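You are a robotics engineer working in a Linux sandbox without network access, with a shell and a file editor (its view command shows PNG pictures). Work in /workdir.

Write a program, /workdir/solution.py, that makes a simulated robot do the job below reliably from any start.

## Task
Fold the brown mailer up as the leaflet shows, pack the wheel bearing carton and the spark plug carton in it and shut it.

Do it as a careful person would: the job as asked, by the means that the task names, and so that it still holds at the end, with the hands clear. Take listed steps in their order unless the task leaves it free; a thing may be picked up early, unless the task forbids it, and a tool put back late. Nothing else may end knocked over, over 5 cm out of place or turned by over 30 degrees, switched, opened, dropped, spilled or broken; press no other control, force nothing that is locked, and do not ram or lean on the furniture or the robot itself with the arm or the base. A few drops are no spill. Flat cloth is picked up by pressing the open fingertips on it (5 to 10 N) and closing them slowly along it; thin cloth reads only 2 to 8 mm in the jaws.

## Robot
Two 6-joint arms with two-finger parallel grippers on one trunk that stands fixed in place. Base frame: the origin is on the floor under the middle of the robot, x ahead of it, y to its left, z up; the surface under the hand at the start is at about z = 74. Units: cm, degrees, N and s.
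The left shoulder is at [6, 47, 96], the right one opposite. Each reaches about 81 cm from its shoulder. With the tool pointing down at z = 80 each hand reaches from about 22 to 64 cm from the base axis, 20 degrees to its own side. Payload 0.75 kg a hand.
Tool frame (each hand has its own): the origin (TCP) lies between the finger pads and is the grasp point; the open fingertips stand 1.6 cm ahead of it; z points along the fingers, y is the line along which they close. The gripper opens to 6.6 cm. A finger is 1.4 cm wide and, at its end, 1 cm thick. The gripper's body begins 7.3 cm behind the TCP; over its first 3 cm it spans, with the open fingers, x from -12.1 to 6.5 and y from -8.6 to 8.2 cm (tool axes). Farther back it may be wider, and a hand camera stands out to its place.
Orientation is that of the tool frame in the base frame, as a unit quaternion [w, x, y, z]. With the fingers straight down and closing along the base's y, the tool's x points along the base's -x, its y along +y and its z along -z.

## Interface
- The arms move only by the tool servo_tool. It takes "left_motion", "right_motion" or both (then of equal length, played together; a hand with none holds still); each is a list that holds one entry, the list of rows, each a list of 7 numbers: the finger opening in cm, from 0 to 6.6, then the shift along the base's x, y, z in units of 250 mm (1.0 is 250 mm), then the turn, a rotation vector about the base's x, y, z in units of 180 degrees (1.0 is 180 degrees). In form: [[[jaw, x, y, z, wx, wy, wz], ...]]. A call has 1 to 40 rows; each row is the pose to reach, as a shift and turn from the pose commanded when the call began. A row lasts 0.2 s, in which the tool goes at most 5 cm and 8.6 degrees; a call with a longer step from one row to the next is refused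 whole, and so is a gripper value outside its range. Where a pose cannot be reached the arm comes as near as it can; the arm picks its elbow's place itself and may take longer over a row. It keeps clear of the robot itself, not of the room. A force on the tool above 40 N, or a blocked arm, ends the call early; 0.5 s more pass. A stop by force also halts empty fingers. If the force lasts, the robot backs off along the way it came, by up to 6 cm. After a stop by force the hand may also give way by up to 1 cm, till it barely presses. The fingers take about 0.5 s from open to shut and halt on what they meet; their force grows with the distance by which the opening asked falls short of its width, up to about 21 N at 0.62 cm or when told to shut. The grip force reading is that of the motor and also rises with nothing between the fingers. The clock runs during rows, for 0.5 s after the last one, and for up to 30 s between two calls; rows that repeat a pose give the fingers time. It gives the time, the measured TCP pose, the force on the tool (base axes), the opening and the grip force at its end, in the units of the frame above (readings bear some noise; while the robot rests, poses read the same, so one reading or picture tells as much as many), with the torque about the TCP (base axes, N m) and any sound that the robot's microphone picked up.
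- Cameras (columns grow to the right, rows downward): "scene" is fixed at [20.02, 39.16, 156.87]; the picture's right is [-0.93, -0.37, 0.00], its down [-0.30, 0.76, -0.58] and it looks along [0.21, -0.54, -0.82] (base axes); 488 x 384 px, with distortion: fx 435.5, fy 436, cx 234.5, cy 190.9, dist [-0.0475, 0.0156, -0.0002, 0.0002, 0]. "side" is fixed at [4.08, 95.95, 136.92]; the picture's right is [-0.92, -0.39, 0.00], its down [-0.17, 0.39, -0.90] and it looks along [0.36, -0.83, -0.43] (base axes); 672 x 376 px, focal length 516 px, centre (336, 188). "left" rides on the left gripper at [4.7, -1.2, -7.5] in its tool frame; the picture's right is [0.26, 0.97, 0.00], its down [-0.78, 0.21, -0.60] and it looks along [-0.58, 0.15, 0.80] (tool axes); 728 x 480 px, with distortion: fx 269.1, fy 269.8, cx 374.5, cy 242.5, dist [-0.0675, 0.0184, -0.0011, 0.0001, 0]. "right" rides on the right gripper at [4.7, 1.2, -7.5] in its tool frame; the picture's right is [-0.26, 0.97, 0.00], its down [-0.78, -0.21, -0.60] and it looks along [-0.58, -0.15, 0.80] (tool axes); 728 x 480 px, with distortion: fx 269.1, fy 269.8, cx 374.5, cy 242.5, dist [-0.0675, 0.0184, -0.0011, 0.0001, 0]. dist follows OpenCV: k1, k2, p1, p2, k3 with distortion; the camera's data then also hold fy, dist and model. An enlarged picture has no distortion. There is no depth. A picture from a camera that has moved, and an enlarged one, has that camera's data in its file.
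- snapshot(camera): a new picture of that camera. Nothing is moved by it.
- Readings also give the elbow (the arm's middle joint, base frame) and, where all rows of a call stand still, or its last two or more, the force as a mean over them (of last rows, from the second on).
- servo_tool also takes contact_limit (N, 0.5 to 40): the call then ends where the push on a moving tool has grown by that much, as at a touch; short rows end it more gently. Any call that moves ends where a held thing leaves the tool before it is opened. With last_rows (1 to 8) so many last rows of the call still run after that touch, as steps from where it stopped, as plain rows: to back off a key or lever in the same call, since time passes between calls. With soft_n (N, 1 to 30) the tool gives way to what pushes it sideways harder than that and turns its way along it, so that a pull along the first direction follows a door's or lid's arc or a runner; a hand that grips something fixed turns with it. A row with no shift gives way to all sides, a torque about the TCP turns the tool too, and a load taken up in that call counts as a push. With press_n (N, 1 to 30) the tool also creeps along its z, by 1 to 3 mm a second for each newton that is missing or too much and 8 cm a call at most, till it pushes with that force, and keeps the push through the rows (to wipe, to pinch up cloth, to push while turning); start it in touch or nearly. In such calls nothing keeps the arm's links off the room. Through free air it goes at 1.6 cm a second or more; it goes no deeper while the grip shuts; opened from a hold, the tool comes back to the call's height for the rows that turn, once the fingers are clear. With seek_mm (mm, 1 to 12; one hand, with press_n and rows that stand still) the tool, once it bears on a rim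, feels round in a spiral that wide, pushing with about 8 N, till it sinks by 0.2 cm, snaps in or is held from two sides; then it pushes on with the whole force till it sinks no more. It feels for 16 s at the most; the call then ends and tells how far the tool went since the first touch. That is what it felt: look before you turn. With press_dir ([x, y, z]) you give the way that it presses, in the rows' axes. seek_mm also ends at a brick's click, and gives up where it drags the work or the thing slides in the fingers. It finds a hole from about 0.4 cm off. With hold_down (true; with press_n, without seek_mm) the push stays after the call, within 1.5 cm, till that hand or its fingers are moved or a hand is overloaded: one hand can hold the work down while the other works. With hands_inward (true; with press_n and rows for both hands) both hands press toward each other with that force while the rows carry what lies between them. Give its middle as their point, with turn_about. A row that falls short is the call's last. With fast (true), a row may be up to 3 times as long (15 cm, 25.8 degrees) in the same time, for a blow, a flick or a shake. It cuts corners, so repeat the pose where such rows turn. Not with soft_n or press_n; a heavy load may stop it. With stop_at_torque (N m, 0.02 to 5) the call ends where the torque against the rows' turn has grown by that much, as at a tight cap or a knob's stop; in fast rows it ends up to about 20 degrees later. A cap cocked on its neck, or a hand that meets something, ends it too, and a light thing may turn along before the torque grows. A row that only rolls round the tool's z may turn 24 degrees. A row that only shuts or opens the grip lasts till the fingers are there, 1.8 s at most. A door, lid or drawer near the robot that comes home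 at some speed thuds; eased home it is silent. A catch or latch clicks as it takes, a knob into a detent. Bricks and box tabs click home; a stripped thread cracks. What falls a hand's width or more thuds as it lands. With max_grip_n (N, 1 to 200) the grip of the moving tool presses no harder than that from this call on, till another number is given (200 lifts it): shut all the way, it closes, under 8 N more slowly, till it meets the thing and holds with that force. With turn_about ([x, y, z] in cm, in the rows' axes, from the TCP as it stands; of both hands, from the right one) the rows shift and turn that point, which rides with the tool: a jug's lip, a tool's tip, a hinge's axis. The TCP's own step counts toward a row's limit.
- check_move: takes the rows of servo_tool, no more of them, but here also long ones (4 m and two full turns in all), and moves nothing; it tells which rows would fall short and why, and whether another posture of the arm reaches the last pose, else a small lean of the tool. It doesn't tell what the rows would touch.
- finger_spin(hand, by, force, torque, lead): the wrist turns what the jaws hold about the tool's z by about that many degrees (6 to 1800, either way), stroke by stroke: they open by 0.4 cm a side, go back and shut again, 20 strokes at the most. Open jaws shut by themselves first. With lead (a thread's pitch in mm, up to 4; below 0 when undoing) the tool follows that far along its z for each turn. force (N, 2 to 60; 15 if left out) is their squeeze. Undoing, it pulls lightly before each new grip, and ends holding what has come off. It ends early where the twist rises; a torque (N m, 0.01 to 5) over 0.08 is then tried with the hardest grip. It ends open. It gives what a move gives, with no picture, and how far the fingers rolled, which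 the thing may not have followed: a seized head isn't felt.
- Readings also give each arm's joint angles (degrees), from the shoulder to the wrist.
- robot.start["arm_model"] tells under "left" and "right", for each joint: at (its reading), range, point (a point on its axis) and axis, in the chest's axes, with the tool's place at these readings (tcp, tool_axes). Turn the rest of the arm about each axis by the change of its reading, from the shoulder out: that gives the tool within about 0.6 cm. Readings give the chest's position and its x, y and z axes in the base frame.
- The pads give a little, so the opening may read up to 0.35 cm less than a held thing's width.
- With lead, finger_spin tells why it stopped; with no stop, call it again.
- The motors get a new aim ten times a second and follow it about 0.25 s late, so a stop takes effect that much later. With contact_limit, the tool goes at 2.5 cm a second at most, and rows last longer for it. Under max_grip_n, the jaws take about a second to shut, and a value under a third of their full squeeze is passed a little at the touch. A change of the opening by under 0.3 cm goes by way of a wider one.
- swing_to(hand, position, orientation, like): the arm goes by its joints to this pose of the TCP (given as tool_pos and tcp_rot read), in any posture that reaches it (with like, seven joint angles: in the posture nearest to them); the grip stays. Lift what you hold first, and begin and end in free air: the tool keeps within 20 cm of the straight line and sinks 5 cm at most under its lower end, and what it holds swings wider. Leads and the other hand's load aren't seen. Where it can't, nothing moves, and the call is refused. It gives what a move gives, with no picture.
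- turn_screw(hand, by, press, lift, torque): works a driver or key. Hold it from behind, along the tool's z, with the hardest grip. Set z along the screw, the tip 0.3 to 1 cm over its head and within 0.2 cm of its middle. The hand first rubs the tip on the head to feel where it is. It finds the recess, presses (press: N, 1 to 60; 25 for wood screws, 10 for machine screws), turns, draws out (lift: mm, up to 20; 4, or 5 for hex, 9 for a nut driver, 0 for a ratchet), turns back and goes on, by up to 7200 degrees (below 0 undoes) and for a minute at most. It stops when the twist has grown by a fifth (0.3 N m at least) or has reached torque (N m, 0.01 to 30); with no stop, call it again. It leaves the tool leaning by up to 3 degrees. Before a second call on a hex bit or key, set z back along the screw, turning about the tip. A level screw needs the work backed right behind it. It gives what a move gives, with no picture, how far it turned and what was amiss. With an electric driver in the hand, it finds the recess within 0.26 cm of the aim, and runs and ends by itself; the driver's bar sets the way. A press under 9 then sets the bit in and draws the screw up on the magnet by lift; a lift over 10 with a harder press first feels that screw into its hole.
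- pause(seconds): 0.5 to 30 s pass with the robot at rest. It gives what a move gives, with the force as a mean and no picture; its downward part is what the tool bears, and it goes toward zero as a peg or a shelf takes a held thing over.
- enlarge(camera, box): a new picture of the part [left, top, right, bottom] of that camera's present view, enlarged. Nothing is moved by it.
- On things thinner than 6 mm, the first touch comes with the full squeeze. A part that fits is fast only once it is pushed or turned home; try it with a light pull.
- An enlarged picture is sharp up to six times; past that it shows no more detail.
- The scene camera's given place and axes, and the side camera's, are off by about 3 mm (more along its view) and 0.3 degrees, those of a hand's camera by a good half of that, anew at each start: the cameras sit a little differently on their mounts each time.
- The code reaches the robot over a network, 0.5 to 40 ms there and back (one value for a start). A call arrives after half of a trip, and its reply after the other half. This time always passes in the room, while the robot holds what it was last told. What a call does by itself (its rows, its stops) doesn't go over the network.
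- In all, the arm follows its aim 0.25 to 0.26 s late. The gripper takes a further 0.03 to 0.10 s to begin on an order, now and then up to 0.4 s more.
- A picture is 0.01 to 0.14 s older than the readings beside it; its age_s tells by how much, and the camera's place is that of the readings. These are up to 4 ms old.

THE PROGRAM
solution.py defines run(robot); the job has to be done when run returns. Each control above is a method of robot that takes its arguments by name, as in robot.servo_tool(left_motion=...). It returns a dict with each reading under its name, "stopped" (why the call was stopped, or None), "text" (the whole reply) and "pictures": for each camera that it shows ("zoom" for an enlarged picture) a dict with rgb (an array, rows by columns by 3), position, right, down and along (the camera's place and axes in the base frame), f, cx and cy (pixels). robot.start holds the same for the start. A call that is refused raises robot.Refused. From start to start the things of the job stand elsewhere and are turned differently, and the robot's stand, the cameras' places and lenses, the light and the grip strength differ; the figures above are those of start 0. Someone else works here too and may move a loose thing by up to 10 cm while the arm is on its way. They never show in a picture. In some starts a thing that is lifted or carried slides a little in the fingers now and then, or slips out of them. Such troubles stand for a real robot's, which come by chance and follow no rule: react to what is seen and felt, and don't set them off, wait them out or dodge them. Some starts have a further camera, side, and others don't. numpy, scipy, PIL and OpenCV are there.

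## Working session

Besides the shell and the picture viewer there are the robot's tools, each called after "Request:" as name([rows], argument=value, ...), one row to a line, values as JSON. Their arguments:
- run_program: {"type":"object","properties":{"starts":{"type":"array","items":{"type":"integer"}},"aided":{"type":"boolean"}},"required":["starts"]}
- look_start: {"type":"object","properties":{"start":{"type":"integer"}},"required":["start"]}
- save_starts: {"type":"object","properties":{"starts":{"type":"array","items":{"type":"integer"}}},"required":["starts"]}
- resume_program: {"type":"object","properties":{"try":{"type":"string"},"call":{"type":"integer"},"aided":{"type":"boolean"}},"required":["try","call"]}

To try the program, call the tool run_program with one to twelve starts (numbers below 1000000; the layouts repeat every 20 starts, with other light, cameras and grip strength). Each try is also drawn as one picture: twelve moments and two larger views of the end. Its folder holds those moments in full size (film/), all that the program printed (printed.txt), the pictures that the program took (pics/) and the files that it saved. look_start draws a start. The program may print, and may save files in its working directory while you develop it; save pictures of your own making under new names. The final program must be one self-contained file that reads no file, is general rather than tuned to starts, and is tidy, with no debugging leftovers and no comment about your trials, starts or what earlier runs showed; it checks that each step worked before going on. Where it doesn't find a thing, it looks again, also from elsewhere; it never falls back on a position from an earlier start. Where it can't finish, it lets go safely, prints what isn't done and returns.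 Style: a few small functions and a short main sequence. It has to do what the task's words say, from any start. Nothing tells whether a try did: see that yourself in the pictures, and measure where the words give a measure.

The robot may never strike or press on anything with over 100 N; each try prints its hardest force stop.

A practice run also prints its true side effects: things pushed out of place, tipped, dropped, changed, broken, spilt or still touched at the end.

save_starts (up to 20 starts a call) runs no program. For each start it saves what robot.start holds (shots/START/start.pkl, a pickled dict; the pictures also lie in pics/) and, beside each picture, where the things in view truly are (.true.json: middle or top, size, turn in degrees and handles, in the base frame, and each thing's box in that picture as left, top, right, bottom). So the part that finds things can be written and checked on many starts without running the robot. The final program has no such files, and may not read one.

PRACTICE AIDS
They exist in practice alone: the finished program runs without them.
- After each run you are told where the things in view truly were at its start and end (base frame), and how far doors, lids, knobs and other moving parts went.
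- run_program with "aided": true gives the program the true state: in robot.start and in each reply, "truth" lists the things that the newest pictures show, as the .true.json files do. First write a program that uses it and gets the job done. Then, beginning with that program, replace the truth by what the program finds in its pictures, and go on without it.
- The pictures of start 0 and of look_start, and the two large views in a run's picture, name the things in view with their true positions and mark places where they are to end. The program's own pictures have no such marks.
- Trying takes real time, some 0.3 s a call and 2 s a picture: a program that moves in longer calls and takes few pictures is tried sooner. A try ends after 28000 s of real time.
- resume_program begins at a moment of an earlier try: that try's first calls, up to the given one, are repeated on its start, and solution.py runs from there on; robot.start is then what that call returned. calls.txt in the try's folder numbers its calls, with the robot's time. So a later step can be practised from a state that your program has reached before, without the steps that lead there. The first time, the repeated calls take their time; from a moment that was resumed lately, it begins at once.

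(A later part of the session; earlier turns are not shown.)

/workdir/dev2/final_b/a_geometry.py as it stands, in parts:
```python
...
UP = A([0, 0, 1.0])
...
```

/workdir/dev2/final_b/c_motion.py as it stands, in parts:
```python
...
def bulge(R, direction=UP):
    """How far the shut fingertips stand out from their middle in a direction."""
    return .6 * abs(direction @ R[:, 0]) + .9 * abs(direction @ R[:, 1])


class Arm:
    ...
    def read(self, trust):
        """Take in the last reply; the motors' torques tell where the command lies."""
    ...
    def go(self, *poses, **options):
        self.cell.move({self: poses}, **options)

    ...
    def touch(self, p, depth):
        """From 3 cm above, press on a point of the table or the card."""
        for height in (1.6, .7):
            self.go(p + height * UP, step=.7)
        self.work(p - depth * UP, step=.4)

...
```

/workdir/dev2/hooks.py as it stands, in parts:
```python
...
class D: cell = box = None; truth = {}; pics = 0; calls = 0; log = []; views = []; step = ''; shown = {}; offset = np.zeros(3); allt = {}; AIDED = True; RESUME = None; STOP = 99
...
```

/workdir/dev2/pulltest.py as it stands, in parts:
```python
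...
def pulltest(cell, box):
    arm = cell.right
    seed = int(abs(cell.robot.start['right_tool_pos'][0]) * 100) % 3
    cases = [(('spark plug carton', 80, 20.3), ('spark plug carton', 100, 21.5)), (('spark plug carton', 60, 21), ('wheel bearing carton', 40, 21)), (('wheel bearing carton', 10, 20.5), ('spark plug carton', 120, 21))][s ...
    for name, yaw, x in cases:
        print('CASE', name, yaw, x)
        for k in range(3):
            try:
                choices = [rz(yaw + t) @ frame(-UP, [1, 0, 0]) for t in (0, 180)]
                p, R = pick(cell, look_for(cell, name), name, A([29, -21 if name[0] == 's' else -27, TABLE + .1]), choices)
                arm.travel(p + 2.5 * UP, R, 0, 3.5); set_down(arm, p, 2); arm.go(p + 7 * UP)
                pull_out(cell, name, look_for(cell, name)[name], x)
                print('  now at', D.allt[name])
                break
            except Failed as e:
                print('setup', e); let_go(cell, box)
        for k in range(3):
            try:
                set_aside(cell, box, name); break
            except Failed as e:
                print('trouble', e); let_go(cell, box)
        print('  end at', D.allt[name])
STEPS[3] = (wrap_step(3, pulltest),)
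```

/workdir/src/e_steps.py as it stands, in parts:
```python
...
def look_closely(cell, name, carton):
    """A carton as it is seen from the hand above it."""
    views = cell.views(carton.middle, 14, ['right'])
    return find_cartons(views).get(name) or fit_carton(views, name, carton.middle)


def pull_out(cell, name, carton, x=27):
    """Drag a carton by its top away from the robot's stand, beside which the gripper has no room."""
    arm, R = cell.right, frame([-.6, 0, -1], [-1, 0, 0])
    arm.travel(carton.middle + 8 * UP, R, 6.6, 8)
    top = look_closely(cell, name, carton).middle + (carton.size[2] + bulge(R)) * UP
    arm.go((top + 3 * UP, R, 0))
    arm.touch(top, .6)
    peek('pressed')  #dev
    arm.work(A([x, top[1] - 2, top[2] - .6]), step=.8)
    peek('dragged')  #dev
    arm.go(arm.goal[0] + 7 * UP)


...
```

Request:
run_program(starts=[96,91,93,97], aided=true)

```text
start 96: the program ran to its end; ended at 350 s after 275 calls; force stops 3, the hardest at 40 N; side effects: none; picture: runs/065_start96/film.png
truly, at the start (base frame, cm): brown mailer middle [39.8, 0.0, 74.1], turned 40.0 degrees; wheel bearing carton middle [50.5, -17.5, 74.8], turned 149.0 degrees; brown mailer inside top [39.6, 0.3, 74.2], turned 40.0 degrees; spark plug carton middle [26.1, -23.6, 75.0], turned -95.0 degrees; brown mailer back wall middle [35.0, 5.8, 74.1], turned to -0.0 degrees (shut 90.0, open 0.0); brown mailer lid middle [30.2, 11.5, 74.1], turned to -0.0 degrees (shut 90.0, open 0.0); brown mailer right back ear middle [43.0, 12.3, 74.1], turned to 0.0 degrees (shut 90.0, open 0.0); brown mailer left front ear middle [36.7, -12.3, 74.1], turned to -0.0 degrees (shut 90.0, open 0.0); brown mailer left back ear middle [27.2, -1.0,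 74.1], turned to 0.0 degrees (shut 90.0, open 0.0); brown mailer right lid wing middle [37.7, 17.9, 74.1], turned to 0.0 degrees (shut 90.0, open 0.0); brown mailer left lid wing middle [22.6, 5.1, 74.1], turned to 0.0 degrees (shut 90.0, open 0.0); brown mailer right outer wall middle [48.7, 7.4, 74.1], turned to -0.0 degrees (shut 90.0, open 0.0); brown mailer tuck flap middle [25.6, 16.9, 74.1], turned to -0.0 degrees (shut 90.0, open 0.0); brown mailer left inner wall middle [26.2, -11.5, 74.1], turned to -0.0 degrees (shut 90.0, open 0.0); brown mailer left outer wall middle [31.0, -7.4, 74.1], turned to -0.0 degrees (shut 90.0, open 0.0); brown mailer left wall top middle [28.6, -9.5, 74.1], turned to -0.0 degrees (shut 90.0, open 0.0)
truly, at the end (base frame, cm): brown mailer middle [39.8, 0.0, 74.1], turned 40.0 degrees; wheel bearing carton middle [55.0, -27.2, 74.8], turned 91.0 degrees; brown mailer inside top [39.6, 0.3, 74.2], turned 40.0 degrees; spark plug carton middle [29.5, -27.3, 75.0], turned -1.0 degrees; brown mailer right lid wing middle [37.7, 17.9, 74.1], turned to 0.0 degrees (shut 90.0, open 0.0); brown mailer tuck flap middle [25.6, 16.9, 74.1], turned to -0.0 degrees (shut 90.0, open 0.0); brown mailer lid middle [30.2, 11.5, 74.1], turned to -0.0 degrees (shut 90.0, open 0.0); brown mailer right back ear middle [43.0, 12.3, 74.1], turned to 0.0 degrees (shut 90.0, open 0.0); brown mailer back wall middle [35.0, 5.8, 74.1], turned to -0.0 degrees (shut 90.0, open 0.0); brown mailer left front ear middle [36.7, -12.3, 74.1], turned to -0.0 degrees (shut 90.0, open 0.0); brown mailer right outer wall middle [48.7, 7.4, 74.1], turned to -0.0 degrees (shut 90.0, open 0.0); brown mailer right wall top middle [51.1, 9.5, 74.1], turned to -0.0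 degrees (shut 90.0, open 0.0); brown mailer right inner wall middle [53.5, 11.5, 74.1], turned to -0.0 degrees (shut 90.0, open 0.0); brown mailer left lid wing middle [22.6, 5.1, 74.1], turned to 0.0 degrees (shut 90.0, open 0.0); folded work t-shirt middle [40.2, 45.5, 76.9], turned -89.0 degrees; folded work t-shirt middle [39.7, 45.7, 74.9], turned -91.0 degrees
truly, parts that move: brown mailer back wall turns from 90 (shut) to 0 (open) degrees: -0 at the start, -0 to -0 on the way, -0 at the end; brown mailer lid turns from 90 (shut) to 0 (open) degrees: -0 at the start, -0 to -0 on the way, -0 at the end; brown mailer right back ear turns from 90 (shut) to 0 (open) degrees: 0 at the start, 0 to 0 on the way, 0 at the end; brown mailer left front ear turns from 90 (shut) to 0 (open) degrees: -0 at the start, -0 to -0 on the way, -0 at the end; brown mailer left back ear turns from 90 (shut) to 0 (open) degrees: 0 at the start, 0 to 0 on the way, 0 at the end; brown mailer right lid wing turns from 90 (shut) to 0 (open) degrees: 0 at the start, 0 to 0 on the way, 0 at the end; brown mailer left lid wing turns from 90 (shut) to 0 (open) degrees: 0 at the start, 0 to 0 on the way, 0 at the end; brown mailer right outer wall turns from 90 (shut) to 0 (open) degrees: -0 at the start, -0 to -0 on the way, -0 at the end
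8.8, 2.2, 2.0], 'yaw': -1.0, 'tilt': 0, 'foot_top_z': [74.0, 76.0]}
The mailer is packed and shut.

start 91: the program ran to its end; ended at 348 s after 269 calls; force stops 3, the hardest at 42 N; side effects: none; picture: runs/065_start91/film.png
truly, at the start (base frame, cm): brown mailer middle [33.5, 6.5, 74.1], turned -157.0 degrees; wheel bearing carton middle [52.8, -19.2, 74.8], turned -123.0 degrees; brown mailer inside top [33.6, 6.1, 74.2], turned -157.0 degrees; spark plug carton middle [22.8, -23.7, 75.0], turned -111.0 degrees; brown mailer tuck flap middle [42.2, -13.8, 74.1], turned to -0.0 degrees (shut 90.0, open 0.0); brown mailer right lid wing middle [30.3, -11.2, 74.1], turned to 0.0 degrees (shut 90.0, open 0.0); brown mailer front wall middle [30.5, 13.4, 74.1], turned to 0.0 degrees (shut 90.0, open 0.0); brown mailer left front ear middle [40.0, 17.3, 74.1], turned to -0.0 degrees (shut 90.0, open 0.0); brown mailer back wall middle [36.4, -0.4, 74.1], turned to -0.0 degrees (shut 90.0, open 0.0); brown mailer left outer wall middle [44.1, 11.1, 74.1], turned to -0.0 degrees (shut 90.0, open 0.0); brown mailer lid middle [39.4, -7.3, 74.1], turned to -0.0 degrees (shut 90.0, open 0.0); brown mailer right front ear middle [21.1, 9.2, 74.1], turned to -0.0 degrees (shut 90.0, open 0.0); brown mailer left back ear middle [45.8, 3.8, 74.1], turned to 0.0 degrees (shut 90.0, open 0.0); brown mailer left wall top middle [47.0, 12.3, 74.1], turned to -0.0 degrees (shut 90.0, open 0.0); brown mailer right outer wall middle [22.8, 2.0, 74.1], turned to -0.0 degrees (shut 90.0, open 0.0); brown mailer right back ear middle [26.9, -4.3, 74.1], turned to 0.0 degrees (shut 90.0, open 0.0)
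truly, at the end (base frame, cm): brown mailer middle [33.5, 6.5, 74.1], turned -157.0 degrees; wheel bearing carton middle [54.5, -27.3, 74.8], turned 178.0 degrees; brown mailer inside top [33.6, 6.1, 74.2], turned -157.0 degrees; spark plug carton middle [29.1, -26.5, 75.0], turned 179.0 degrees; brown mailer left front ear middle [40.0, 17.3, 74.1], turned to -0.0 degrees (shut 90.0, open 0.0); brown mailer front wall middle [30.5, 13.4, 74.1], turned to 0.0 degrees (shut 90.0, open 0.0); brown mailer left outer wall middle [44.1, 11.1, 74.1], turned to -0.0 degrees (shut 90.0, open 0.0); brown mailer left wall top middle [47.0, 12.3, 74.1], turned to -0.0 degrees (shut 90.0, open 0.0); brown mailer left inner wall middle [49.9, 13.5, 74.1], turned to -0.0 degrees (shut 90.0, open 0.0); brown mailer tuck flap middle [42.2, -13.8, 74.1], turned to -0.0 degrees (shut 90.0, open 0.0); brown mailer right front ear middle [21.1, 9.2, 74.1], turned to -0.0 degrees (shut 90.0, open 0.0); folded work t-shirt middle [40.2, 45.5, 76.9], turned -89.0 degrees; brown mailer left back ear middle [45.8, 3.8, 74.1], turned to 0.0 degrees (shut 90.0, open 0.0); brown mailer back wall middle [36.4, -0.4, 74.1], turned to -0.0 degrees (shut 90.0, open 0.0); brown mailer right lid wing middle [30.3, -11.2, 74.1], turned to 0.0 degrees (shut 90.0, open 0.0); brown mailer right outer wall middle [22.8, 2.0, 74.1], turned to -0.0 degrees (shut 90.0, open 0.0)
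truly, parts that move: brown mailer tuck flap turns from 90 (shut) to 0 (open) degrees: -0 at the start, -0 to -0 on the way, -0 at the end; brown mailer right lid wing turns from 90 (shut) to 0 (open) degrees: 0 at the start, 0 to 0 on the way, 0 at the end; brown mailer front wall turns from 90 (shut) to 0 (open) degrees: 0 at the start, 0 to 0 on the way, 0 at the end; brown mailer left front ear turns from 90 (shut) to 0 (open) degrees: -0 at the start, -0 to -0 on the way, -0 at the end; brown mailer back wall turns from 90 (shut) to 0 (open) degrees: -0 at the start, -0 to -0 on the way, -0 at the end; brown mailer left outer wall turns from 90 (shut) to 0 (open) degrees: -0 at the start, -0 to -0 on the way, -0 at the end; brown mailer lid turns from 90 (shut) to 0 (open) degrees: -0 at the start, -0 to -0 on the way, -0 at the end; brown mailer right front ear turns from 90 (shut) to 0 (open) degrees: -0 at the start, -0 to -0 on the way, -0 at the end
.3, 4.3, 1.6], 'yaw': 178.0, 'tilt': 0, 'foot_top_z': [74.0, 75.6]}
The mailer is packed and shut.

start 93: the program ran to its end; ended at 323 s after 269 calls; force stops 0; side effects: wheel bearing on the floor; wheel bearing was dropped, not set down; picture: runs/065_start93/film.png
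truly, at the start (base frame, cm): brown mailer middle [36.0, 2.7, 74.1], turned -107.0 degrees; wheel bearing carton middle [29.5, -20.9, 74.8], turned -135.0 degrees; brown mailer inside top [36.3, 2.6, 74.2], turned -107.0 degrees; spark plug carton middle [46.1, -25.8, 75.0], turned 113.0 degrees; brown mailer left front ear middle [31.9, 14.7, 74.1], turned to -0.0 degrees (shut 90.0, open 0.0); brown mailer left outer wall middle [39.3, 13.8, 74.1], turned to -0.0 degrees (shut 90.0, open 0.0); brown mailer front wall middle [28.8, 4.9, 74.1], turned to 0.0 degrees (shut 90.0, open 0.0); brown mailer left wall top middle [40.2, 16.8, 74.1], turned to -0.0 degrees (shut 90.0, open 0.0); brown mailer left back ear middle [46.0, 10.5, 74.1], turned to 0.0 degrees (shut 90.0, open 0.0); brown mailer left inner wall middle [41.1, 19.8, 74.1], turned to -0.0 degrees (shut 90.0, open 0.0); brown mailer back wall middle [43.2, 0.5, 74.1], turned to -0.0 degrees (shut 90.0, open 0.0); brown mailer right lid wing middle [47.5, -11.1, 74.1], turned to 0.0 degrees (shut 90.0, open 0.0); brown mailer right back ear middle [40.0, -9.3, 74.1], turned to 0.0 degrees (shut 90.0, open 0.0); brown mailer right inner wall middle [30.8, -14.4, 74.1], turned to -0.0 degrees (shut 90.0, open 0.0); brown mailer right wall top middle [31.7, -11.4, 74.1], turned to -0.0 degrees (shut 90.0, open 0.0); brown mailer right front ear middle [25.9, -5.0, 74.1], turned to -0.0 degrees (shut 90.0, open 0.0)
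truly, at the end (base frame, cm): brown mailer middle [36.0, 2.7, 74.1], turned -107.0 degrees; brown mailer inside top [36.3, 2.6, 74.2], turned -107.0 degrees; spark plug carton middle [47.0, -27.5, 75.0], turned 180.0 degrees; brown mailer left inner wall middle [41.1, 19.8, 74.1], turned to -0.0 degrees (shut 90.0, open 0.0); brown mailer left wall top middle [40.2, 16.8, 74.1], turned to -0.0 degrees (shut 90.0, open 0.0); brown mailer left front ear middle [31.9, 14.7, 74.1], turned to -0.0 degrees (shut 90.0, open 0.0); brown mailer left outer wall middle [39.3, 13.8, 74.1], turned to -0.0 degrees (shut 90.0, open 0.0); brown mailer left back ear middle [46.0, 10.5, 74.1], turned to 0.0 degrees (shut 90.0, open 0.0); folded work t-shirt middle [45.2, 40.5, 76.9], turned -89.0 degrees; brown mailer front wall middle [28.8, 4.9, 74.1], turned to 0.0 degrees (shut 90.0, open 0.0); folded work t-shirt middle [44.7, 40.7, 74.9], turned -91.0 degrees; brown mailer right inner wall middle [30.8, -14.4, 74.1], turned to -0.0 degrees (shut 90.0, open 0.0); brown mailer right lid wing middle [47.5, -11.1, 74.1], turned to 0.0 degrees (shut 90.0, open 0.0); brown mailer back wall middle [43.2, 0.5, 74.1], turned to -0.0 degrees (shut 90.0, open 0.0); brown mailer left lid wing middle [53.2, 7.9, 74.1], turned to 0.0 degrees (shut 90.0, open 0.0); brown mailer right back ear middle [40.0, -9.3, 74.1], turned to 0.0 degrees (shut 90.0, open 0.0)
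truly, parts that move: brown mailer left front ear turns from 90 (shut) to 0 (open) degrees: -0 at the start, -0 to -0 on the way, -0 at the end; brown mailer left outer wall turns from 90 (shut) to 0 (open) degrees: -0 at the start, -0 to -0 on the way, -0 at the end; brown mailer front wall turns from 90 (shut) to 0 (open) degrees: 0 at the start, 0 to 0 on the way, 0 at the end; brown mailer left wall top turns from 90 (shut) to 0 (open) degrees: -0 at the start, -0 to -0 on the way, -0 at the end; brown mailer left back ear turns from 90 (shut) to 0 (open) degrees: 0 at the start, 0 to 0 on the way, 0 at the end; brown mailer left inner wall turns from 90 (shut) to 0 (open) degrees: -0 at the start, -0 to -0 on the way, -0 at the end; brown mailer back wall turns from 90 (shut) to 0 (open) degrees: -0 at the start, -0 to -0 on the way, -0 at the end; brown mailer right lid wing turns from 90 (shut) to 0 (open) degrees: 0 at the start, 0 to 0 on the way, 0 at the end
.8, 2.2, 2.0], 'yaw': 180.0, 'tilt': 0, 'foot_top_z': [74.0, 76.0]}
The mailer is packed and shut.

start 97: the program ran to its end; ended at 393 s after 383 calls; force stops 0; side effects: spark plug on the floor; picture: runs/065_start97/film.png
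truly, at the start (base frame, cm): brown mailer middle [42.1, 11.3, 74.1], turned -159.0 degrees; wheel bearing carton middle [41.1, -21.5, 74.8], turned -74.0 degrees; brown mailer inside top [42.3, 11.0, 74.2], turned -159.0 degrees; spark plug carton middle [31.9, -21.0, 75.0], turned -16.0 degrees; brown mailer front wall middle [39.4, 18.4, 74.1], turned to 0.0 degrees (shut 90.0, open 0.0); brown mailer right front ear middle [29.9, 14.5, 74.1], turned to -0.0 degrees (shut 90.0, open 0.0); brown mailer right lid wing middle [38.3, -6.2, 74.1], turned to 0.0 degrees (shut 90.0, open 0.0); brown mailer left front ear middle [49.1, 21.9, 74.1], turned to -0.0 degrees (shut 90.0, open 0.0); brown mailer right outer wall middle [31.4, 7.2, 74.1], turned to -0.0 degrees (shut 90.0, open 0.0); brown mailer right back ear middle [35.2, 0.8, 74.1], turned to 0.0 degrees (shut 90.0, open 0.0); brown mailer right wall top middle [28.4, 6.0, 74.1], turned to -0.0 degrees (shut 90.0, open 0.0); brown mailer back wall middle [44.9, 4.3, 74.1], turned to -0.0 degrees (shut 90.0, open 0.0); brown mailer left outer wall middle [52.9, 15.5, 74.1], turned to -0.0 degrees (shut 90.0, open 0.0); brown mailer right inner wall middle [25.5, 4.9, 74.1], turned to -0.0 degrees (shut 90.0, open 0.0); brown mailer left wall top middle [55.9, 16.7, 74.1], turned to -0.0 degrees (shut 90.0, open 0.0); brown mailer tuck flap middle [50.1, -9.3, 74.1], turned to -0.0 degrees (shut 90.0, open 0.0)
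truly, at the end (base frame, cm): brown mailer middle [42.1, 11.3, 74.1], turned -159.0 degrees; wheel bearing carton middle [54.9, -26.8, 74.8], turned -91.0 degrees; brown mailer inside top [42.3, 11.0, 74.2], turned -159.0 degrees; brown mailer front wall middle [39.4, 18.4, 74.1], turned to 0.0 degrees (shut 90.0, open 0.0); brown mailer right front ear middle [29.9, 14.5, 74.1], turned to -0.0 degrees (shut 90.0, open 0.0); brown mailer left front ear middle [49.1, 21.9, 74.1], turned to -0.0 degrees (shut 90.0, open 0.0); brown mailer right outer wall middle [31.4, 7.2, 74.1], turned to -0.0 degrees (shut 90.0, open 0.0); brown mailer right lid wing middle [38.3, -6.2, 74.1], turned to 0.0 degrees (shut 90.0, open 0.0); folded work t-shirt middle [45.2, 40.5, 76.9], turned -89.0 degrees; brown mailer right wall top middle [28.4, 6.0, 74.1], turned to -0.0 degrees (shut 90.0, open 0.0); brown mailer left outer wall middle [52.9, 15.5, 74.1], turned to -0.0 degrees (shut 90.0, open 0.0); brown mailer tuck flap middle [50.1, -9.3, 74.1], turned to -0.0 degrees (shut 90.0, open 0.0); folded work t-shirt middle [44.7, 40.7, 74.9], turned -91.0 degrees; brown mailer right inner wall middle [25.5, 4.9, 74.1], turned to -0.0 degrees (shut 90.0, open 0.0); brown mailer back wall middle [44.9, 4.3, 74.1], turned to -0.0 degrees (shut 90.0, open 0.0); brown mailer right back ear middle [35.2, 0.8, 74.1], turned to 0.0 degrees (shut 90.0, open 0.0)
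truly, parts that move: brown mailer front wall turns from 90 (shut) to 0 (open) degrees: 0 at the start, 0 to 0 on the way, 0 at the end; brown mailer right front ear turns from 90 (shut) to 0 (open) degrees: -0 at the start, -0 to -0 on the way, -0 at the end; brown mailer right lid wing turns from 90 (shut) to 0 (open) degrees: 0 at the start, 0 to 0 on the way, 0 at the end; brown mailer left front ear turns from 90 (shut) to 0 (open) degrees: -0 at the start, -0 to -0 on the way, -0 at the end; brown mailer right outer wall turns from 90 (shut) to 0 (open) degrees: -0 at the start, -0 to -0 on the way, -0 at the end; brown mailer right back ear turns from 90 (shut) to 0 (open) degrees: 0 at the start, 0 to 0 on the way, 0 at the end; brown mailer right wall top turns from 90 (shut) to 0 (open) degrees: -0 at the start, -0 to -0 on the way, -0 at the end; brown mailer back wall turns from 90 (shut) to 0 (open) degrees: -0 at the start, -0 to -0 on the way, -0 at the end
8.8, 2.2, 2.0], 'yaw': 134.0, 'tilt': 90, 'foot_top_z': [0.0, 2.2]}
The mailer is packed and shut.
```

```bash
cd /workdir && for s in 96 91 93 97; do echo "#### $s"; grep -v '^\s*$' runs/065_start$s/printed.txt | grep -v 'survey' | cut -c1-250 | sed 's/^  cartons/ c/' | head -75; done
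```

```text
#### 96
===== 1 set_aside['wheel bearing carton'] call 36 t55
 c wheel [ 50.1 -17.2] e0.0,0 s0.91   spark [ 25.7 -23.3] e0.0,0 s1.08  
 c wheel [ 50.1 -17.3] e0.0,3 s0.96   spark none [26.1, -23.6, 75.0]
  # gripped wheel bearing carton 4.25
 c wheel [ 54.8 -27. ] e0.2,2 s0.92   spark [ 25.7 -23.3] e0.0,0 s1.07  
===== 2 set_aside['spark plug carton'] call 59 t88
 c wheel [ 54.8 -27. ] e0.1,2 s0.91   spark [ 25.7 -23.2] e0.1,0 s1.07  
 c wheel [ 54.7 -27.1] e0.1,1 s0.58   spark [ 25.7 -23.3] e0.1,0 s1.27  
  # gripped spark plug carton 2.09
 c wheel [ 54.8 -27. ] e0.1,2 s0.92   spark [ 28.8 -27. ] e0.2,1 s0.95  
===== 3 pulltest[] call 81 t114
CASE wheel bearing carton 10 20.5
 c wheel [ 54.8 -27. ] e0.1,2 s0.91   spark [ 28.7 -27. ] e0.2,0 s0.95  
 c wheel [ 54.9 -27.1] e0.2,0 s0.96   spark [ 28.6 -27.1] e0.0,1 s0.66  
  # gripped wheel bearing carton 4.19
  TEXT t132 ['stopped in row 5 (right hand): the force on the tool passed its limit at 40 N (the readings are from after the stop); the commanded pose is now the measured one']
setup stopped in row 5 (right hand): the force on the tool passed its limit at 40 N (the readings are from after the stop); the commanded pose is now the measured one
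  look a97 t154 [] x=39.4 yaw=40 
 c wheel [ 54.7 -27.2] e0.1,2 s0.92   spark [ 28.8 -26.9] e0.2,0 s0.95  
 c wheel [ 54.8 -27.3] e0.2,-1 s0.99   spark [ 28.7 -27. ] e0.1,-2 s0.66  
  # gripped wheel bearing carton 4.17
  TEXT t176 ['stopped in row 5 (right hand): the force on the tool passed its limit at 40 N (the readings are from after the stop); the commanded pose is now the measured one']
setup stopped in row 5 (right hand): the force on the tool passed its limit at 40 N (the readings are from after the stop); the commanded pose is now the measured one
  look a97 t193 []  
 c wheel [ 54.6 -27.2] e0.1,2 s0.91   spark [ 28.8 -26.8] e0.1,0 s0.97  
 c wheel [ 54.7 -27.3] e0.2,-1 s0.99   spark [ 28.7 -27.1] e0.2,0 s0.66  
  # gripped wheel bearing carton 4.19
  TEXT t213 ['stopped in row 5 (right hand): the force on the tool passed its limit at 40 N (the readings are from after the stop); the commanded pose is now the measured one']
setup stopped in row 5 (right hand): the force on the tool passed its limit at 40 N (the readings are from after the stop); the commanded pose is now the measured one
  look a97 t230 []  
 c wheel [ 54.3 -27.3] e0.1,2 s0.91   spark [ 29.  -26.7] e0.1,0 s0.97  
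 c wheel [ 54.4 -27.4] e0.2,-1 s0.98   spark [ 28.8 -27. ] e0.2,-1 s0.65  
  # gripped wheel bearing carton 4.24
 c wheel [ 54.7 -26.8] e0.2,2 s0.89   spark [ 29.  -26.7] e0.2,0 s0.98  
  end at {'name': 'wheel bearing carton', 'centre': [55.0, -27.2, 74.8], 'size': [4.3, 4.3, 1.6], 'yaw': 91.0, 'tilt': 0, 'foot_top_z': [74.0, 75.6]}
CASE spark plug carton 120 21
 c wheel [ 54.8 -26.8] e0.2,2 s0.89   spark [ 28.9 -26.8] e0.1,0 s0.98  
 c wheel [ 54.8 -27. ] e0.2,2 s0.71   spark [ 29.  -26.8] e0.0,0 s1.01  
  # gripped spark plug carton 2.1
 c wheel [ 54.7 -26.9] e0.1,3 s0.89   spark [ 28.9 -21. ] e0.1,1 s1.01  
 c wheel none [55.0, -27.2, 74.8] spark [ 28.9 -21.1] e0.2,1 s1.14  
  .pressed t294 [r0.6/23N/j0.0] x=39.8 
  .dragged t297 [r0.9/15N/j0.0]  
  now at {'name': 'spark plug carton', 'centre': [21.7, -22.8, 75.0], 'size': [8.8, 2.2, 2.0], 'yaw': -60.0, 'tilt': 0, 'foot_top_z': [74.0, 76.0]}
 c wheel [ 54.7 -26.8] e0.2,3 s0.90   spark [ 21.4 -22.6] e0.1,0 s1.01  
 c wheel none [55.0, -27.2, 74.8] spark [ 21.4 -22.5] e0.1,3 s0.96  
  .pressed t314 [r0.6/22N/j0.0]  
  .dragged t317 [r0.9/22N/j0.0]  
 c wheel [ 54.7 -26.8] e0.2,3 s0.90   spark [ 26.7 -24.4] e0.0,0 s1.08  
 c wheel none [55.0, -27.2, 74.8] spark [ 26.7 -24.4] e0.1,1 s1.21  
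  # gripped spark plug carton 2.08
 c wheel [ 54.7 -26.8] e0.2,2 s0.88   spark [ 29.1 -27. ] e0.0,0 s0.97  
  end at {'name': 'spark plug carton', 'centre': [29.5, -27.3, 75.0], 'size': [8.8, 2.2, 2.0], 'yaw': -1.0, 'tilt': 0, 'foot_top_z': [74.0, 76.0]}
The mailer is packed and shut.
#### 91
===== 1 set_aside['wheel bearing carton'] call 36 t55
 c wheel [ 53.3 -19. ] e0.3,1 s0.83   spark [ 23.3 -23.8] e0.1,1 s0.86  
 c wheel [ 53.2 -19. ] e0.2,0 s1.00   spark [69.8 16. ] e61.3,-15 s0.98 ! 
  # gripped wheel bearing carton 4.18
 c wheel [ 55. -27.] e0.2,-1 s0.97   spark [ 23.3 -23.8] e0.1,1 s0.85  
===== 2 set_aside['spark plug carton'] call 57 t87
 c wheel [ 55. -27.] e0.3,0 s0.96   spark [ 23.3 -23.8] e0.1,1 s0.85  
 c wheel none [54.5, -27.2, 74.8] spark [ 23.4 -23.8] e0.1,1 s1.02  
  # gripped spark plug carton 2.14
 c wheel [ 55. -27.] e0.3,0 s0.95   spark [ 28.8 -27. ] e0.2,0 s0.96  
===== 3 pulltest[] call 77 t111
CASE spark plug carton 60 21
 c wheel [ 55. -27.] e0.3,0 s0.95   spark [ 28.9 -27. ] e0.2,0 s0.96  
 c wheel [ 55.5 -27.2] e0.5,-1 s0.69   spark [ 28.9 -27.2] e0.2,1 s0.99  
  # gripped spark plug carton 2.1
 c wheel [ 55. -27.] e0.2,0 s0.95   spark [ 28.9 -21. ] e0.1,1 s0.76  
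 c wheel [ 54.8 -27.3] e0.1,0 s0.60   spark [ 29.  -21.1] e0.1,0 s1.00  
  .pressed t148 [l0.0/0N/j6.6 r0.6/24N/j0.0] x=33.4 y=6.5 yaw=-157 
  .dragged t151 [l0.0/0N/j6.6 r0.9/15N/j0.0]  
  now at {'name': 'spark plug carton', 'centre': [20.9, -22.5, 75.0], 'size': [8.8, 2.2, 2.0], 'yaw': -121.0, 'tilt': 0, 'foot_top_z': [74.0, 76.0]}
 c wheel [ 55. -27.] e0.3,0 s0.95   spark [ 21.5 -22.6] e0.1,0 s0.80  
 c wheel none [54.5, -27.2, 74.8] spark [ 21.6 -22.7] e0.2,1 s0.92  
  .pressed t169 [l0.0/1N/j6.6 r0.6/26N/j0.0]  
  .dragged t172 [l0.0/1N/j6.6 r0.1/13N/j0.0]  
 c wheel [ 55. -27.] e0.2,0 s0.95   spark [ 22.6 -22.7] e0.1,2 s0.79  
 c wheel none [54.5, -27.2, 74.8] spark [ 22.7 -22.8] e0.2,1 s1.00  
  # gripped spark plug carton 2.09
 c wheel [ 55. -27.] e0.3,1 s0.96   spark [ 29.  -26.8] e0.3,0 s0.94  
  end at {'name': 'spark plug carton', 'centre': [28.4, -27.0, 75.0], 'size': [8.8, 2.2, 2.0], 'yaw': 179.0, 'tilt': 0, 'foot_top_z': [74.0, 76.0]}
CASE wheel bearing carton 40 21
 c wheel [ 55. -27.] e0.3,0 s0.95   spark [ 29.  -26.8] e0.2,0 s0.95  
 c wheel [ 55.  -27.1] e0.1,0 s0.97   spark [ 29. -27.] e0.1,2 s0.62  
  # gripped wheel bearing carton 4.19
  TEXT t220 ['stopped in row 5 (right hand): the force on the tool passed its limit at 42 N (the readings are from after the stop); the commanded pose is now the measured one']
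setup stopped in row 5 (right hand): the force on the tool passed its limit at 42 N (the readings are from after the stop); the commanded pose is now the measured one
  look a97 t242 [] x=33.9 
 c wheel [ 54.7 -27.2] e0.2,0 s0.95   spark [ 29.2 -26.6] e0.3,0 s0.96  
 c wheel [ 54.7 -27.4] e0.1,0 s0.96   spark [ 29.2 -26.8] e0.2,1 s0.64  
  # gripped wheel bearing carton 4.2
  TEXT t263 ['stopped in row 5 (right hand): the force on the tool passed its limit at 41 N (the readings are from after the stop); the commanded pose is now the measured one']
setup stopped in row 5 (right hand): the force on the tool passed its limit at 41 N (the readings are from after the stop); the commanded pose is now the measured one
  look a97 t281 []  
 c wheel [ 54.8 -27.4] e0.3,2 s0.97   spark [ 29.6 -26.4] e0.3,0 s0.94  
 c wheel [ 54.8 -27.5] e0.2,2 s0.95   spark [ 29.6 -26.6] e0.2,-2 s0.65  
  # gripped wheel bearing carton 4.21
  TEXT t304 ['stopped in row 5 (right hand): the force on the tool passed its limit at 40 N (the readings are from after the stop); the commanded pose is now the measured one']
setup stopped in row 5 (right hand): the force on the tool passed its limit at 40 N (the readings are from after the stop); the commanded pose is now the measured one
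  look a98 t322 []  
 c wheel [ 54.4 -27.7] e0.2,0 s0.97   spark [ 29.7 -26.4] e0.2,1 s0.93  
 c wheel [ 54.4 -27.8] e0.2,2 s0.96   spark [ 29.7 -26.5] e0.1,1 s0.66  
  # gripped wheel bearing carton 4.21
 c wheel [ 55.  -27.2] e0.2,0 s0.96   spark [ 29.7 -26.3] e0.2,0 s0.94  
  end at {'name': 'wheel bearing carton', 'centre': [54.5, -27.3, 74.8], 'size': [4.3, 4.3, 1.6], 'yaw': 178.0, 'tilt': 0, 'foot_top_z': [74.0, 75.6]}
The mailer is packed and shut.
#### 93
===== 1 set_aside['wheel bearing carton'] call 36 t56
 c wheel [ 29.3 -20.6] e0.1,0 s1.04   spark [ 45.9 -25.4] e0.3,0 s1.18  
 c wheel [ 29.3 -20.6] e0.2,0 s1.17   spark [ 45.8 -25.4] e0.3,0 s0.90  
  # gripped wheel bearing carton 4.23
 c wheel [ 27.8 -27. ] e0.1,0 s1.20   spark [ 45.9 -25.4] e0.3,0 s1.18  
===== 2 set_aside['spark plug carton'] call 56 t86
 c wheel [ 27.8 -27. ] e0.1,0 s1.19   spark [ 45.9 -25.4] e0.3,1 s1.18  
 c wheel [ 27.8 -26.9] e0.1,0 s0.70   spark [ 45.8 -25.4] e0.2,-1 s1.10  
  # gripped spark plug carton 2.1
 c wheel [ 27.8 -27. ] e0.1,0 s1.20   spark [ 46.5 -26.9] e0.2,1 s1.08  
===== 3 pulltest[] call 77 t112
CASE wheel bearing carton 10 20.5
 c wheel [ 27.8 -27. ] e0.1,0 s1.20   spark [ 46.5 -27. ] e0.2,1 s1.08  
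 c wheel [ 27.9 -27. ] e0.1,-1 s1.18   spark [ 46.5 -27. ] e0.1,0 s1.02  
  # gripped wheel bearing carton 4.2
 c wheel [ 28.9 -27. ] e0.2,0 s1.19   spark [ 46.5 -27. ] e0.2,1 s1.08  
 c wheel [ 28.9 -27. ] e0.2,-1 s1.12   spark [ 46.4 -27. ] e0.2,1 s1.02  
  .pressed t146 [l0.0/1N/j6.6 r0.6/24N/j0.0] x=36.0 y=2.7 yaw=-107 
  .dragged t149 [l0.0/0N/j6.6 r1.0/13N/j0.0]  
  TEXT t150 ['heard: thud']
  now at {'name': 'wheel bearing carton', 'centre': [19.0, -27.7, 2.1], 'size': [4.3, 4.3, 1.6], 'yaw': 176.0, 'tilt': 90, 'foot_top_z': [0.0, 4.3]}
 c wheel none [19.0, -27.7, 2.1] spark [ 46.5 -27. ] e0.2,1 s1.08  
 c wheel none [19.0, -27.7, 2.1] spark [ 46.5 -27. ] e0.2,2 s1.15  
 c wheel none [19.0, -27.7, 2.1] spark [ 46.5 -26.9] e0.2,2 s1.15  
 c wheel none [19.0, -27.7, 2.1] spark [ 46.5 -26.9] e0.3,0 s1.06  
trouble the wheel bearing carton was not found
  look a97 t179 []  
 c wheel none [19.0, -27.7, 2.1] spark [ 46.5 -27. ] e0.2,0 s1.11  
 c wheel none [19.0, -27.7, 2.1] spark [ 46.5 -27. ] e0.1,1 s1.19  
 c wheel none [19.0, -27.7, 2.1] spark [ 46.5 -27. ] e0.2,0 s1.18  
 c wheel none [19.0, -27.7, 2.1] spark [ 46.5 -26.9] e0.2,1 s1.09  
trouble the wheel bearing carton was not found
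  look a97 t202 []  
 c wheel none [19.0, -27.7, 2.1] spark [ 46.5 -27. ] e0.2,1 s1.11  
 c wheel none [19.0, -27.7, 2.1] spark [ 46.5 -27. ] e0.1,0 s1.19  
 c wheel none [19.0, -27.7, 2.1] spark [ 46.5 -27. ] e0.2,1 s1.18  
 c wheel none [19.0, -27.7, 2.1] spark [ 46.5 -26.9] e0.2,0 s1.09  
trouble the wheel bearing carton was not found
  look a97 t225 []  
  end at {'name': 'wheel bearing carton', 'centre': [19.0, -27.7, 2.1], 'size': [4.3, 4.3, 1.6], 'yaw': 176.0, 'tilt': 90, 'foot_top_z': [0.0, 4.3]}
CASE spark plug carton 120 21
 c wheel none [19.0, -27.7, 2.1] spark [ 46.5 -27. ] e0.2,1 s1.12  
 c wheel none [19.0, -27.7, 2.1] spark [ 46.4 -26.9] e0.2,0 s1.11  
  # gripped spark plug carton 2.1
 c wheel none [19.0, -27.7, 2.1] spark [ 28.8 -20.9] e0.1,1 s1.09  
 c wheel none [19.0, -27.7, 2.1] spark [ 28.6 -20.8] e0.1,1 s1.06  
  .pressed t267 [r0.6/22N/j0.0]  
  .dragged t270 [r1.0/14N/j0.0]  
  now at {'name': 'spark plug carton', 'centre': [21.6, -22.7, 75.0], 'size': [8.8, 2.2, 2.0], 'yaw': 120.0, 'tilt': 0, 'foot_top_z': [74.0, 76.0]}
 c wheel none [19.0, -27.7, 2.1] spark [ 21.5 -22.6] e0.2,0 s0.87  
 c wheel none [19.0, -27.7, 2.1] spark [ 21.4 -22.4] e0.1,1 s0.88  
  .pressed t288 [r0.5/22N/j0.0]  
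  .dragged t290 [r0.8/18N/j0.0]  
 c wheel none [19.0, -27.7, 2.1] spark [ 26.8 -24.4] e0.1,1 s1.10  
 c wheel none [19.0, -27.7, 2.1] spark [ 26.8 -24.4] e0.1,1 s1.16  
  # gripped spark plug carton 2.1
 c wheel none [19.0, -27.7, 2.1] spark [ 46.8 -27. ] e0.3,0 s1.13  
  end at {'name': 'spark plug carton', 'centre': [47.0, -27.5, 75.0], 'size': [8.8, 2.2, 2.0], 'yaw': 180.0, 'tilt': 0, 'foot_top_z': [74.0, 76.0]}
The mailer is packed and shut.
#### 97
===== 1 set_aside['wheel bearing carton'] call 36 t55
 c wheel [ 41.1 -21.6] e0.1,1 s1.11   spark [ 31.8 -21.2] e0.1,0 s0.82  
 c wheel [ 41.  -21.7] e0.2,0 s0.86   spark [ 32.  -21.3] e0.1,1 s0.84  
  # gripped wheel bearing carton 4.19
  TEXT t80 ['stopped in row 8 (right hand): the held thing left the tool; the commanded pose is now the measured one']
set aside wheel bearing carton: stopped in row 8 (right hand): the held thing left the tool; the commanded pose is now the measured one
  look a98 t96 [] x=42.2 y=11.2 yaw=-159 
===== 1 set_aside['wheel bearing carton'] call 66 t96
 c wheel [ 54.6 -27.1] e0.2,1 s1.08   spark [ 31.9 -21.2] e0.1,1 s0.78  
 c wheel [ 54.4 -27.2] e0.2,1 s0.89   spark [ 31.9 -21.3] e0.2,-2 s0.62  
  # gripped wheel bearing carton 4.23
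 c wheel [ 54.8 -26.9] e0.2,1 s1.08   spark [ 31.9 -21.2] e0.1,0 s0.80  
===== 2 set_aside['spark plug carton'] call 89 t122
 c wheel [ 54.8 -26.9] e0.2,1 s1.07   spark [ 31.9 -21.2] e0.1,1 s0.78  
 c wheel [ 54.7 -27. ] e0.2,1 s0.76   spark [ 32.  -21.2] e0.0,0 s1.02  
  # gripped spark plug carton 2.09
 c wheel [ 54.8 -26.9] e0.2,1 s1.07   spark [ 28.9 -27.2] e0.1,0 s1.00  
===== 3 pulltest[] call 112 t148
CASE spark plug carton 80 20.3
 c wheel [ 54.8 -26.9] e0.2,2 s1.07   spark [ 28.9 -27.2] e0.1,0 s0.98  
 c wheel [ 54.7 -27. ] e0.3,1 s0.75   spark [ 28.9 -27.2] e0.1,0 s0.97  
  # gripped spark plug carton 2.08
 c wheel [ 54.8 -26.9] e0.2,2 s1.08   spark [ 29.2 -21.3] e0.1,0 s0.86  
 c wheel none [54.9, -26.8, 74.8] spark [ 29.2 -21.3] e0.1,1 s1.01  
  .pressed t184 [r0.6/20N/j0.0]  
  .dragged t188 [r0.8/10N/j0.0]  
  TEXT t189 ['heard: thud']
  now at {'name': 'spark plug carton', 'centre': [14.7, -26.2, 1.1], 'size': [8.8, 2.2, 2.0], 'yaw': 134.0, 'tilt': 90, 'foot_top_z': [0.0, 2.2]}
 c wheel [ 54.8 -26.9] e0.2,1 s1.08   spark none [14.7, -26.2, 1.1]
 c wheel [ 54.8 -26.9] e0.2,0 s1.13   spark none [14.7, -26.2, 1.1]
 c wheel [ 54.9 -26.9] e0.1,-1 s1.09   spark none [14.7, -26.2, 1.1]
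 c wheel [ 54.8 -26.9] e0.2,1 s0.87   spark none [14.7, -26.2, 1.1]
trouble the spark plug carton was not found
  look a98 t212 []  
 c wheel [ 54.8 -26.9] e0.2,1 s1.08   spark none [14.7, -26.2, 1.1]
 c wheel [ 54.8 -26.9] e0.2,0 s1.11   spark none [14.7, -26.2, 1.1]
 c wheel [ 54.9 -26.9] e0.1,-1 s1.09   spark none [14.7, -26.2, 1.1]
 c wheel [ 54.8 -26.9] e0.2,1 s0.88   spark none [14.7, -26.2, 1.1]
trouble the spark plug carton was not found
  look a98 t234 []  
 c wheel [ 54.8 -26.9] e0.2,1 s1.08   spark none [14.7, -26.2, 1.1]
 c wheel [ 54.8 -26.9] e0.2,0 s1.12   spark none [14.7, -26.2, 1.1]
 c wheel [ 54.9 -27. ] e0.1,-1 s1.09   spark none [14.7, -26.2, 1.1]
 c wheel [ 54.8 -26.9] e0.2,1 s0.88   spark none [14.7, -26.2, 1.1]
trouble the spark plug carton was not found
  look a98 t256 []  
  end at {'name': 'spark plug carton', 'centre': [14.7, -26.2, 1.1], 'size': [8.8, 2.2, 2.0], 'yaw': 134.0, 'tilt': 90, 'foot_top_z': [0.0, 2.2]}
CASE spark plug carton 100 21.5
 c wheel [ 54.8 -26.9] e0.2,1 s1.07   spark none [14.7, -26.2, 1.1]
 c wheel [ 54.8 -26.9] e0.2,-1 s1.12   spark none [14.7, -26.2, 1.1]
 c wheel [ 54.9 -26.9] e0.1,-1 s1.09   spark none [14.7, -26.2, 1.1]
 c wheel [ 54.8 -26.9] e0.2,1 s0.88   spark none [14.7, -26.2, 1.1]
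setup the spark plug carton was not found
  look a98 t279 []  
 c wheel [ 54.8 -26.9] e0.2,1 s1.08   spark none [14.7, -26.2, 1.1]
 c wheel [ 54.8 -26.9] e0.2,0 s1.13   spark none [14.7, -26.2, 1.1]
 c wheel [ 54.9 -26.9] e0.1,-1 s1.12   spark none [14.7, -26.2, 1.1]
 c wheel [ 54.8 -26.9] e0.2,0 s0.88   spark none [14.7, -26.2, 1.1]
setup the spark plug carton was not found
  look a98 t302 []  
 c wheel [ 54.8 -26.9] e0.2,1 s1.08   spark none [14.7, -26.2, 1.1]
 c wheel [ 54.8 -26.9] e0.2,0 s1.11   spark none [14.7, -26.2, 1.1]
 c wheel [ 54.8 -27. ] e0.1,-1 s1.09   spark none [14.7, -26.2, 1.1]
 c wheel [ 54.8 -26.9] e0.2,0 s0.87   spark none [14.7, -26.2, 1.1]
setup the spark plug carton was not found
  look a98 t325 []  
 c wheel [ 54.8 -26.9] e0.2,1 s1.07   spark none [14.7, -26.2, 1.1]
 c wheel [ 54.8 -26.9] e0.2,0 s1.12   spark none [14.7, -26.2, 1.1]
 c wheel [ 54.9 -26.9] e0.1,-1 s1.10   spark none [14.7, -26.2, 1.1]
 c wheel [ 54.8 -26.9] e0.2,0 s0.87   spark none [14.7, -26.2, 1.1]
trouble the spark plug carton was not found
  look a98 t348 []  
 c wheel [ 54.8 -26.9] e0.2,1 s1.08   spark none [14.7, -26.2, 1.1]
 c wheel [ 54.8 -26.9] e0.2,-1 s1.12   spark none [14.7, -26.2, 1.1]
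 c wheel [ 54.9 -26.9] e0.1,-1 s1.09   spark none [14.7, -26.2, 1.1]
```

```bash
cd /workdir && python3 - <<'EOF'
p='src/e_steps.py'; s=open(p).read()
s=s.replace('''    top = look_closely(cell, name, carton).middle + (carton.size[2] + bulge(R)) * UP
    arm.go((top + 3 * UP, R, 0))
    arm.touch(top, .6)
''','''    top = look_closely(cell, name, carton).middle + carton.size[2] * UP + .6 * R[:, 0]
    arm.go((top + 3 * UP, R, 0))
    arm.touch(top, .5)
''').replace("top[1] - 2, top[2] - .6]","top[1] - 2, top[2] - .5]")
open(p,'w').write(s)
p='dev2/pulltest.py'; s=open(p).read()
s=s.replace("""cases = [(('spark plug carton', 80, 20.3), ('spark plug carton', 100, 21.5)), (('spark plug carton', 60, 21), ('wheel bearing carton', 40, 21)), (('wheel bearing carton', 10, 20.5), ('spark plug carton', 120, 21))][seed]""",
"""cases = [(('spark plug carton', 90, 20.8), ('wheel bearing carton', 25, 20.9), ('spark plug carton', 100, 20.6)), (('spark plug carton', 60, 20.7), ('wheel bearing carton', 40, 21), ('spark plug carton', 85, 20.7)), (('wheel bearing carton', 10, 20.9), ('spark plug carton', 92, 20.7), ('spark plug carton', 20, 21))][seed]""")
s=s.replace("-21 if name[0] == 's' else -27","-21 if name[0] == 's' else -19")
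s=s.replace("print('  now at', D.allt[name])","print('  now at', *[D.allt[name][k] for k in ('centre', 'yaw', 'tilt')])").replace("print('  end at', D.allt[name])","print('  end at', *[D.allt[name][k] for k in ('centre', 'yaw', 'tilt')])")
s=s.replace("            try:\n                set_aside","            try:\n                print('GO'); set_aside")
open(p,'w').write(s)
EOF
X="aided pulltest" ./mk.sh
```

```text
(no output)
```

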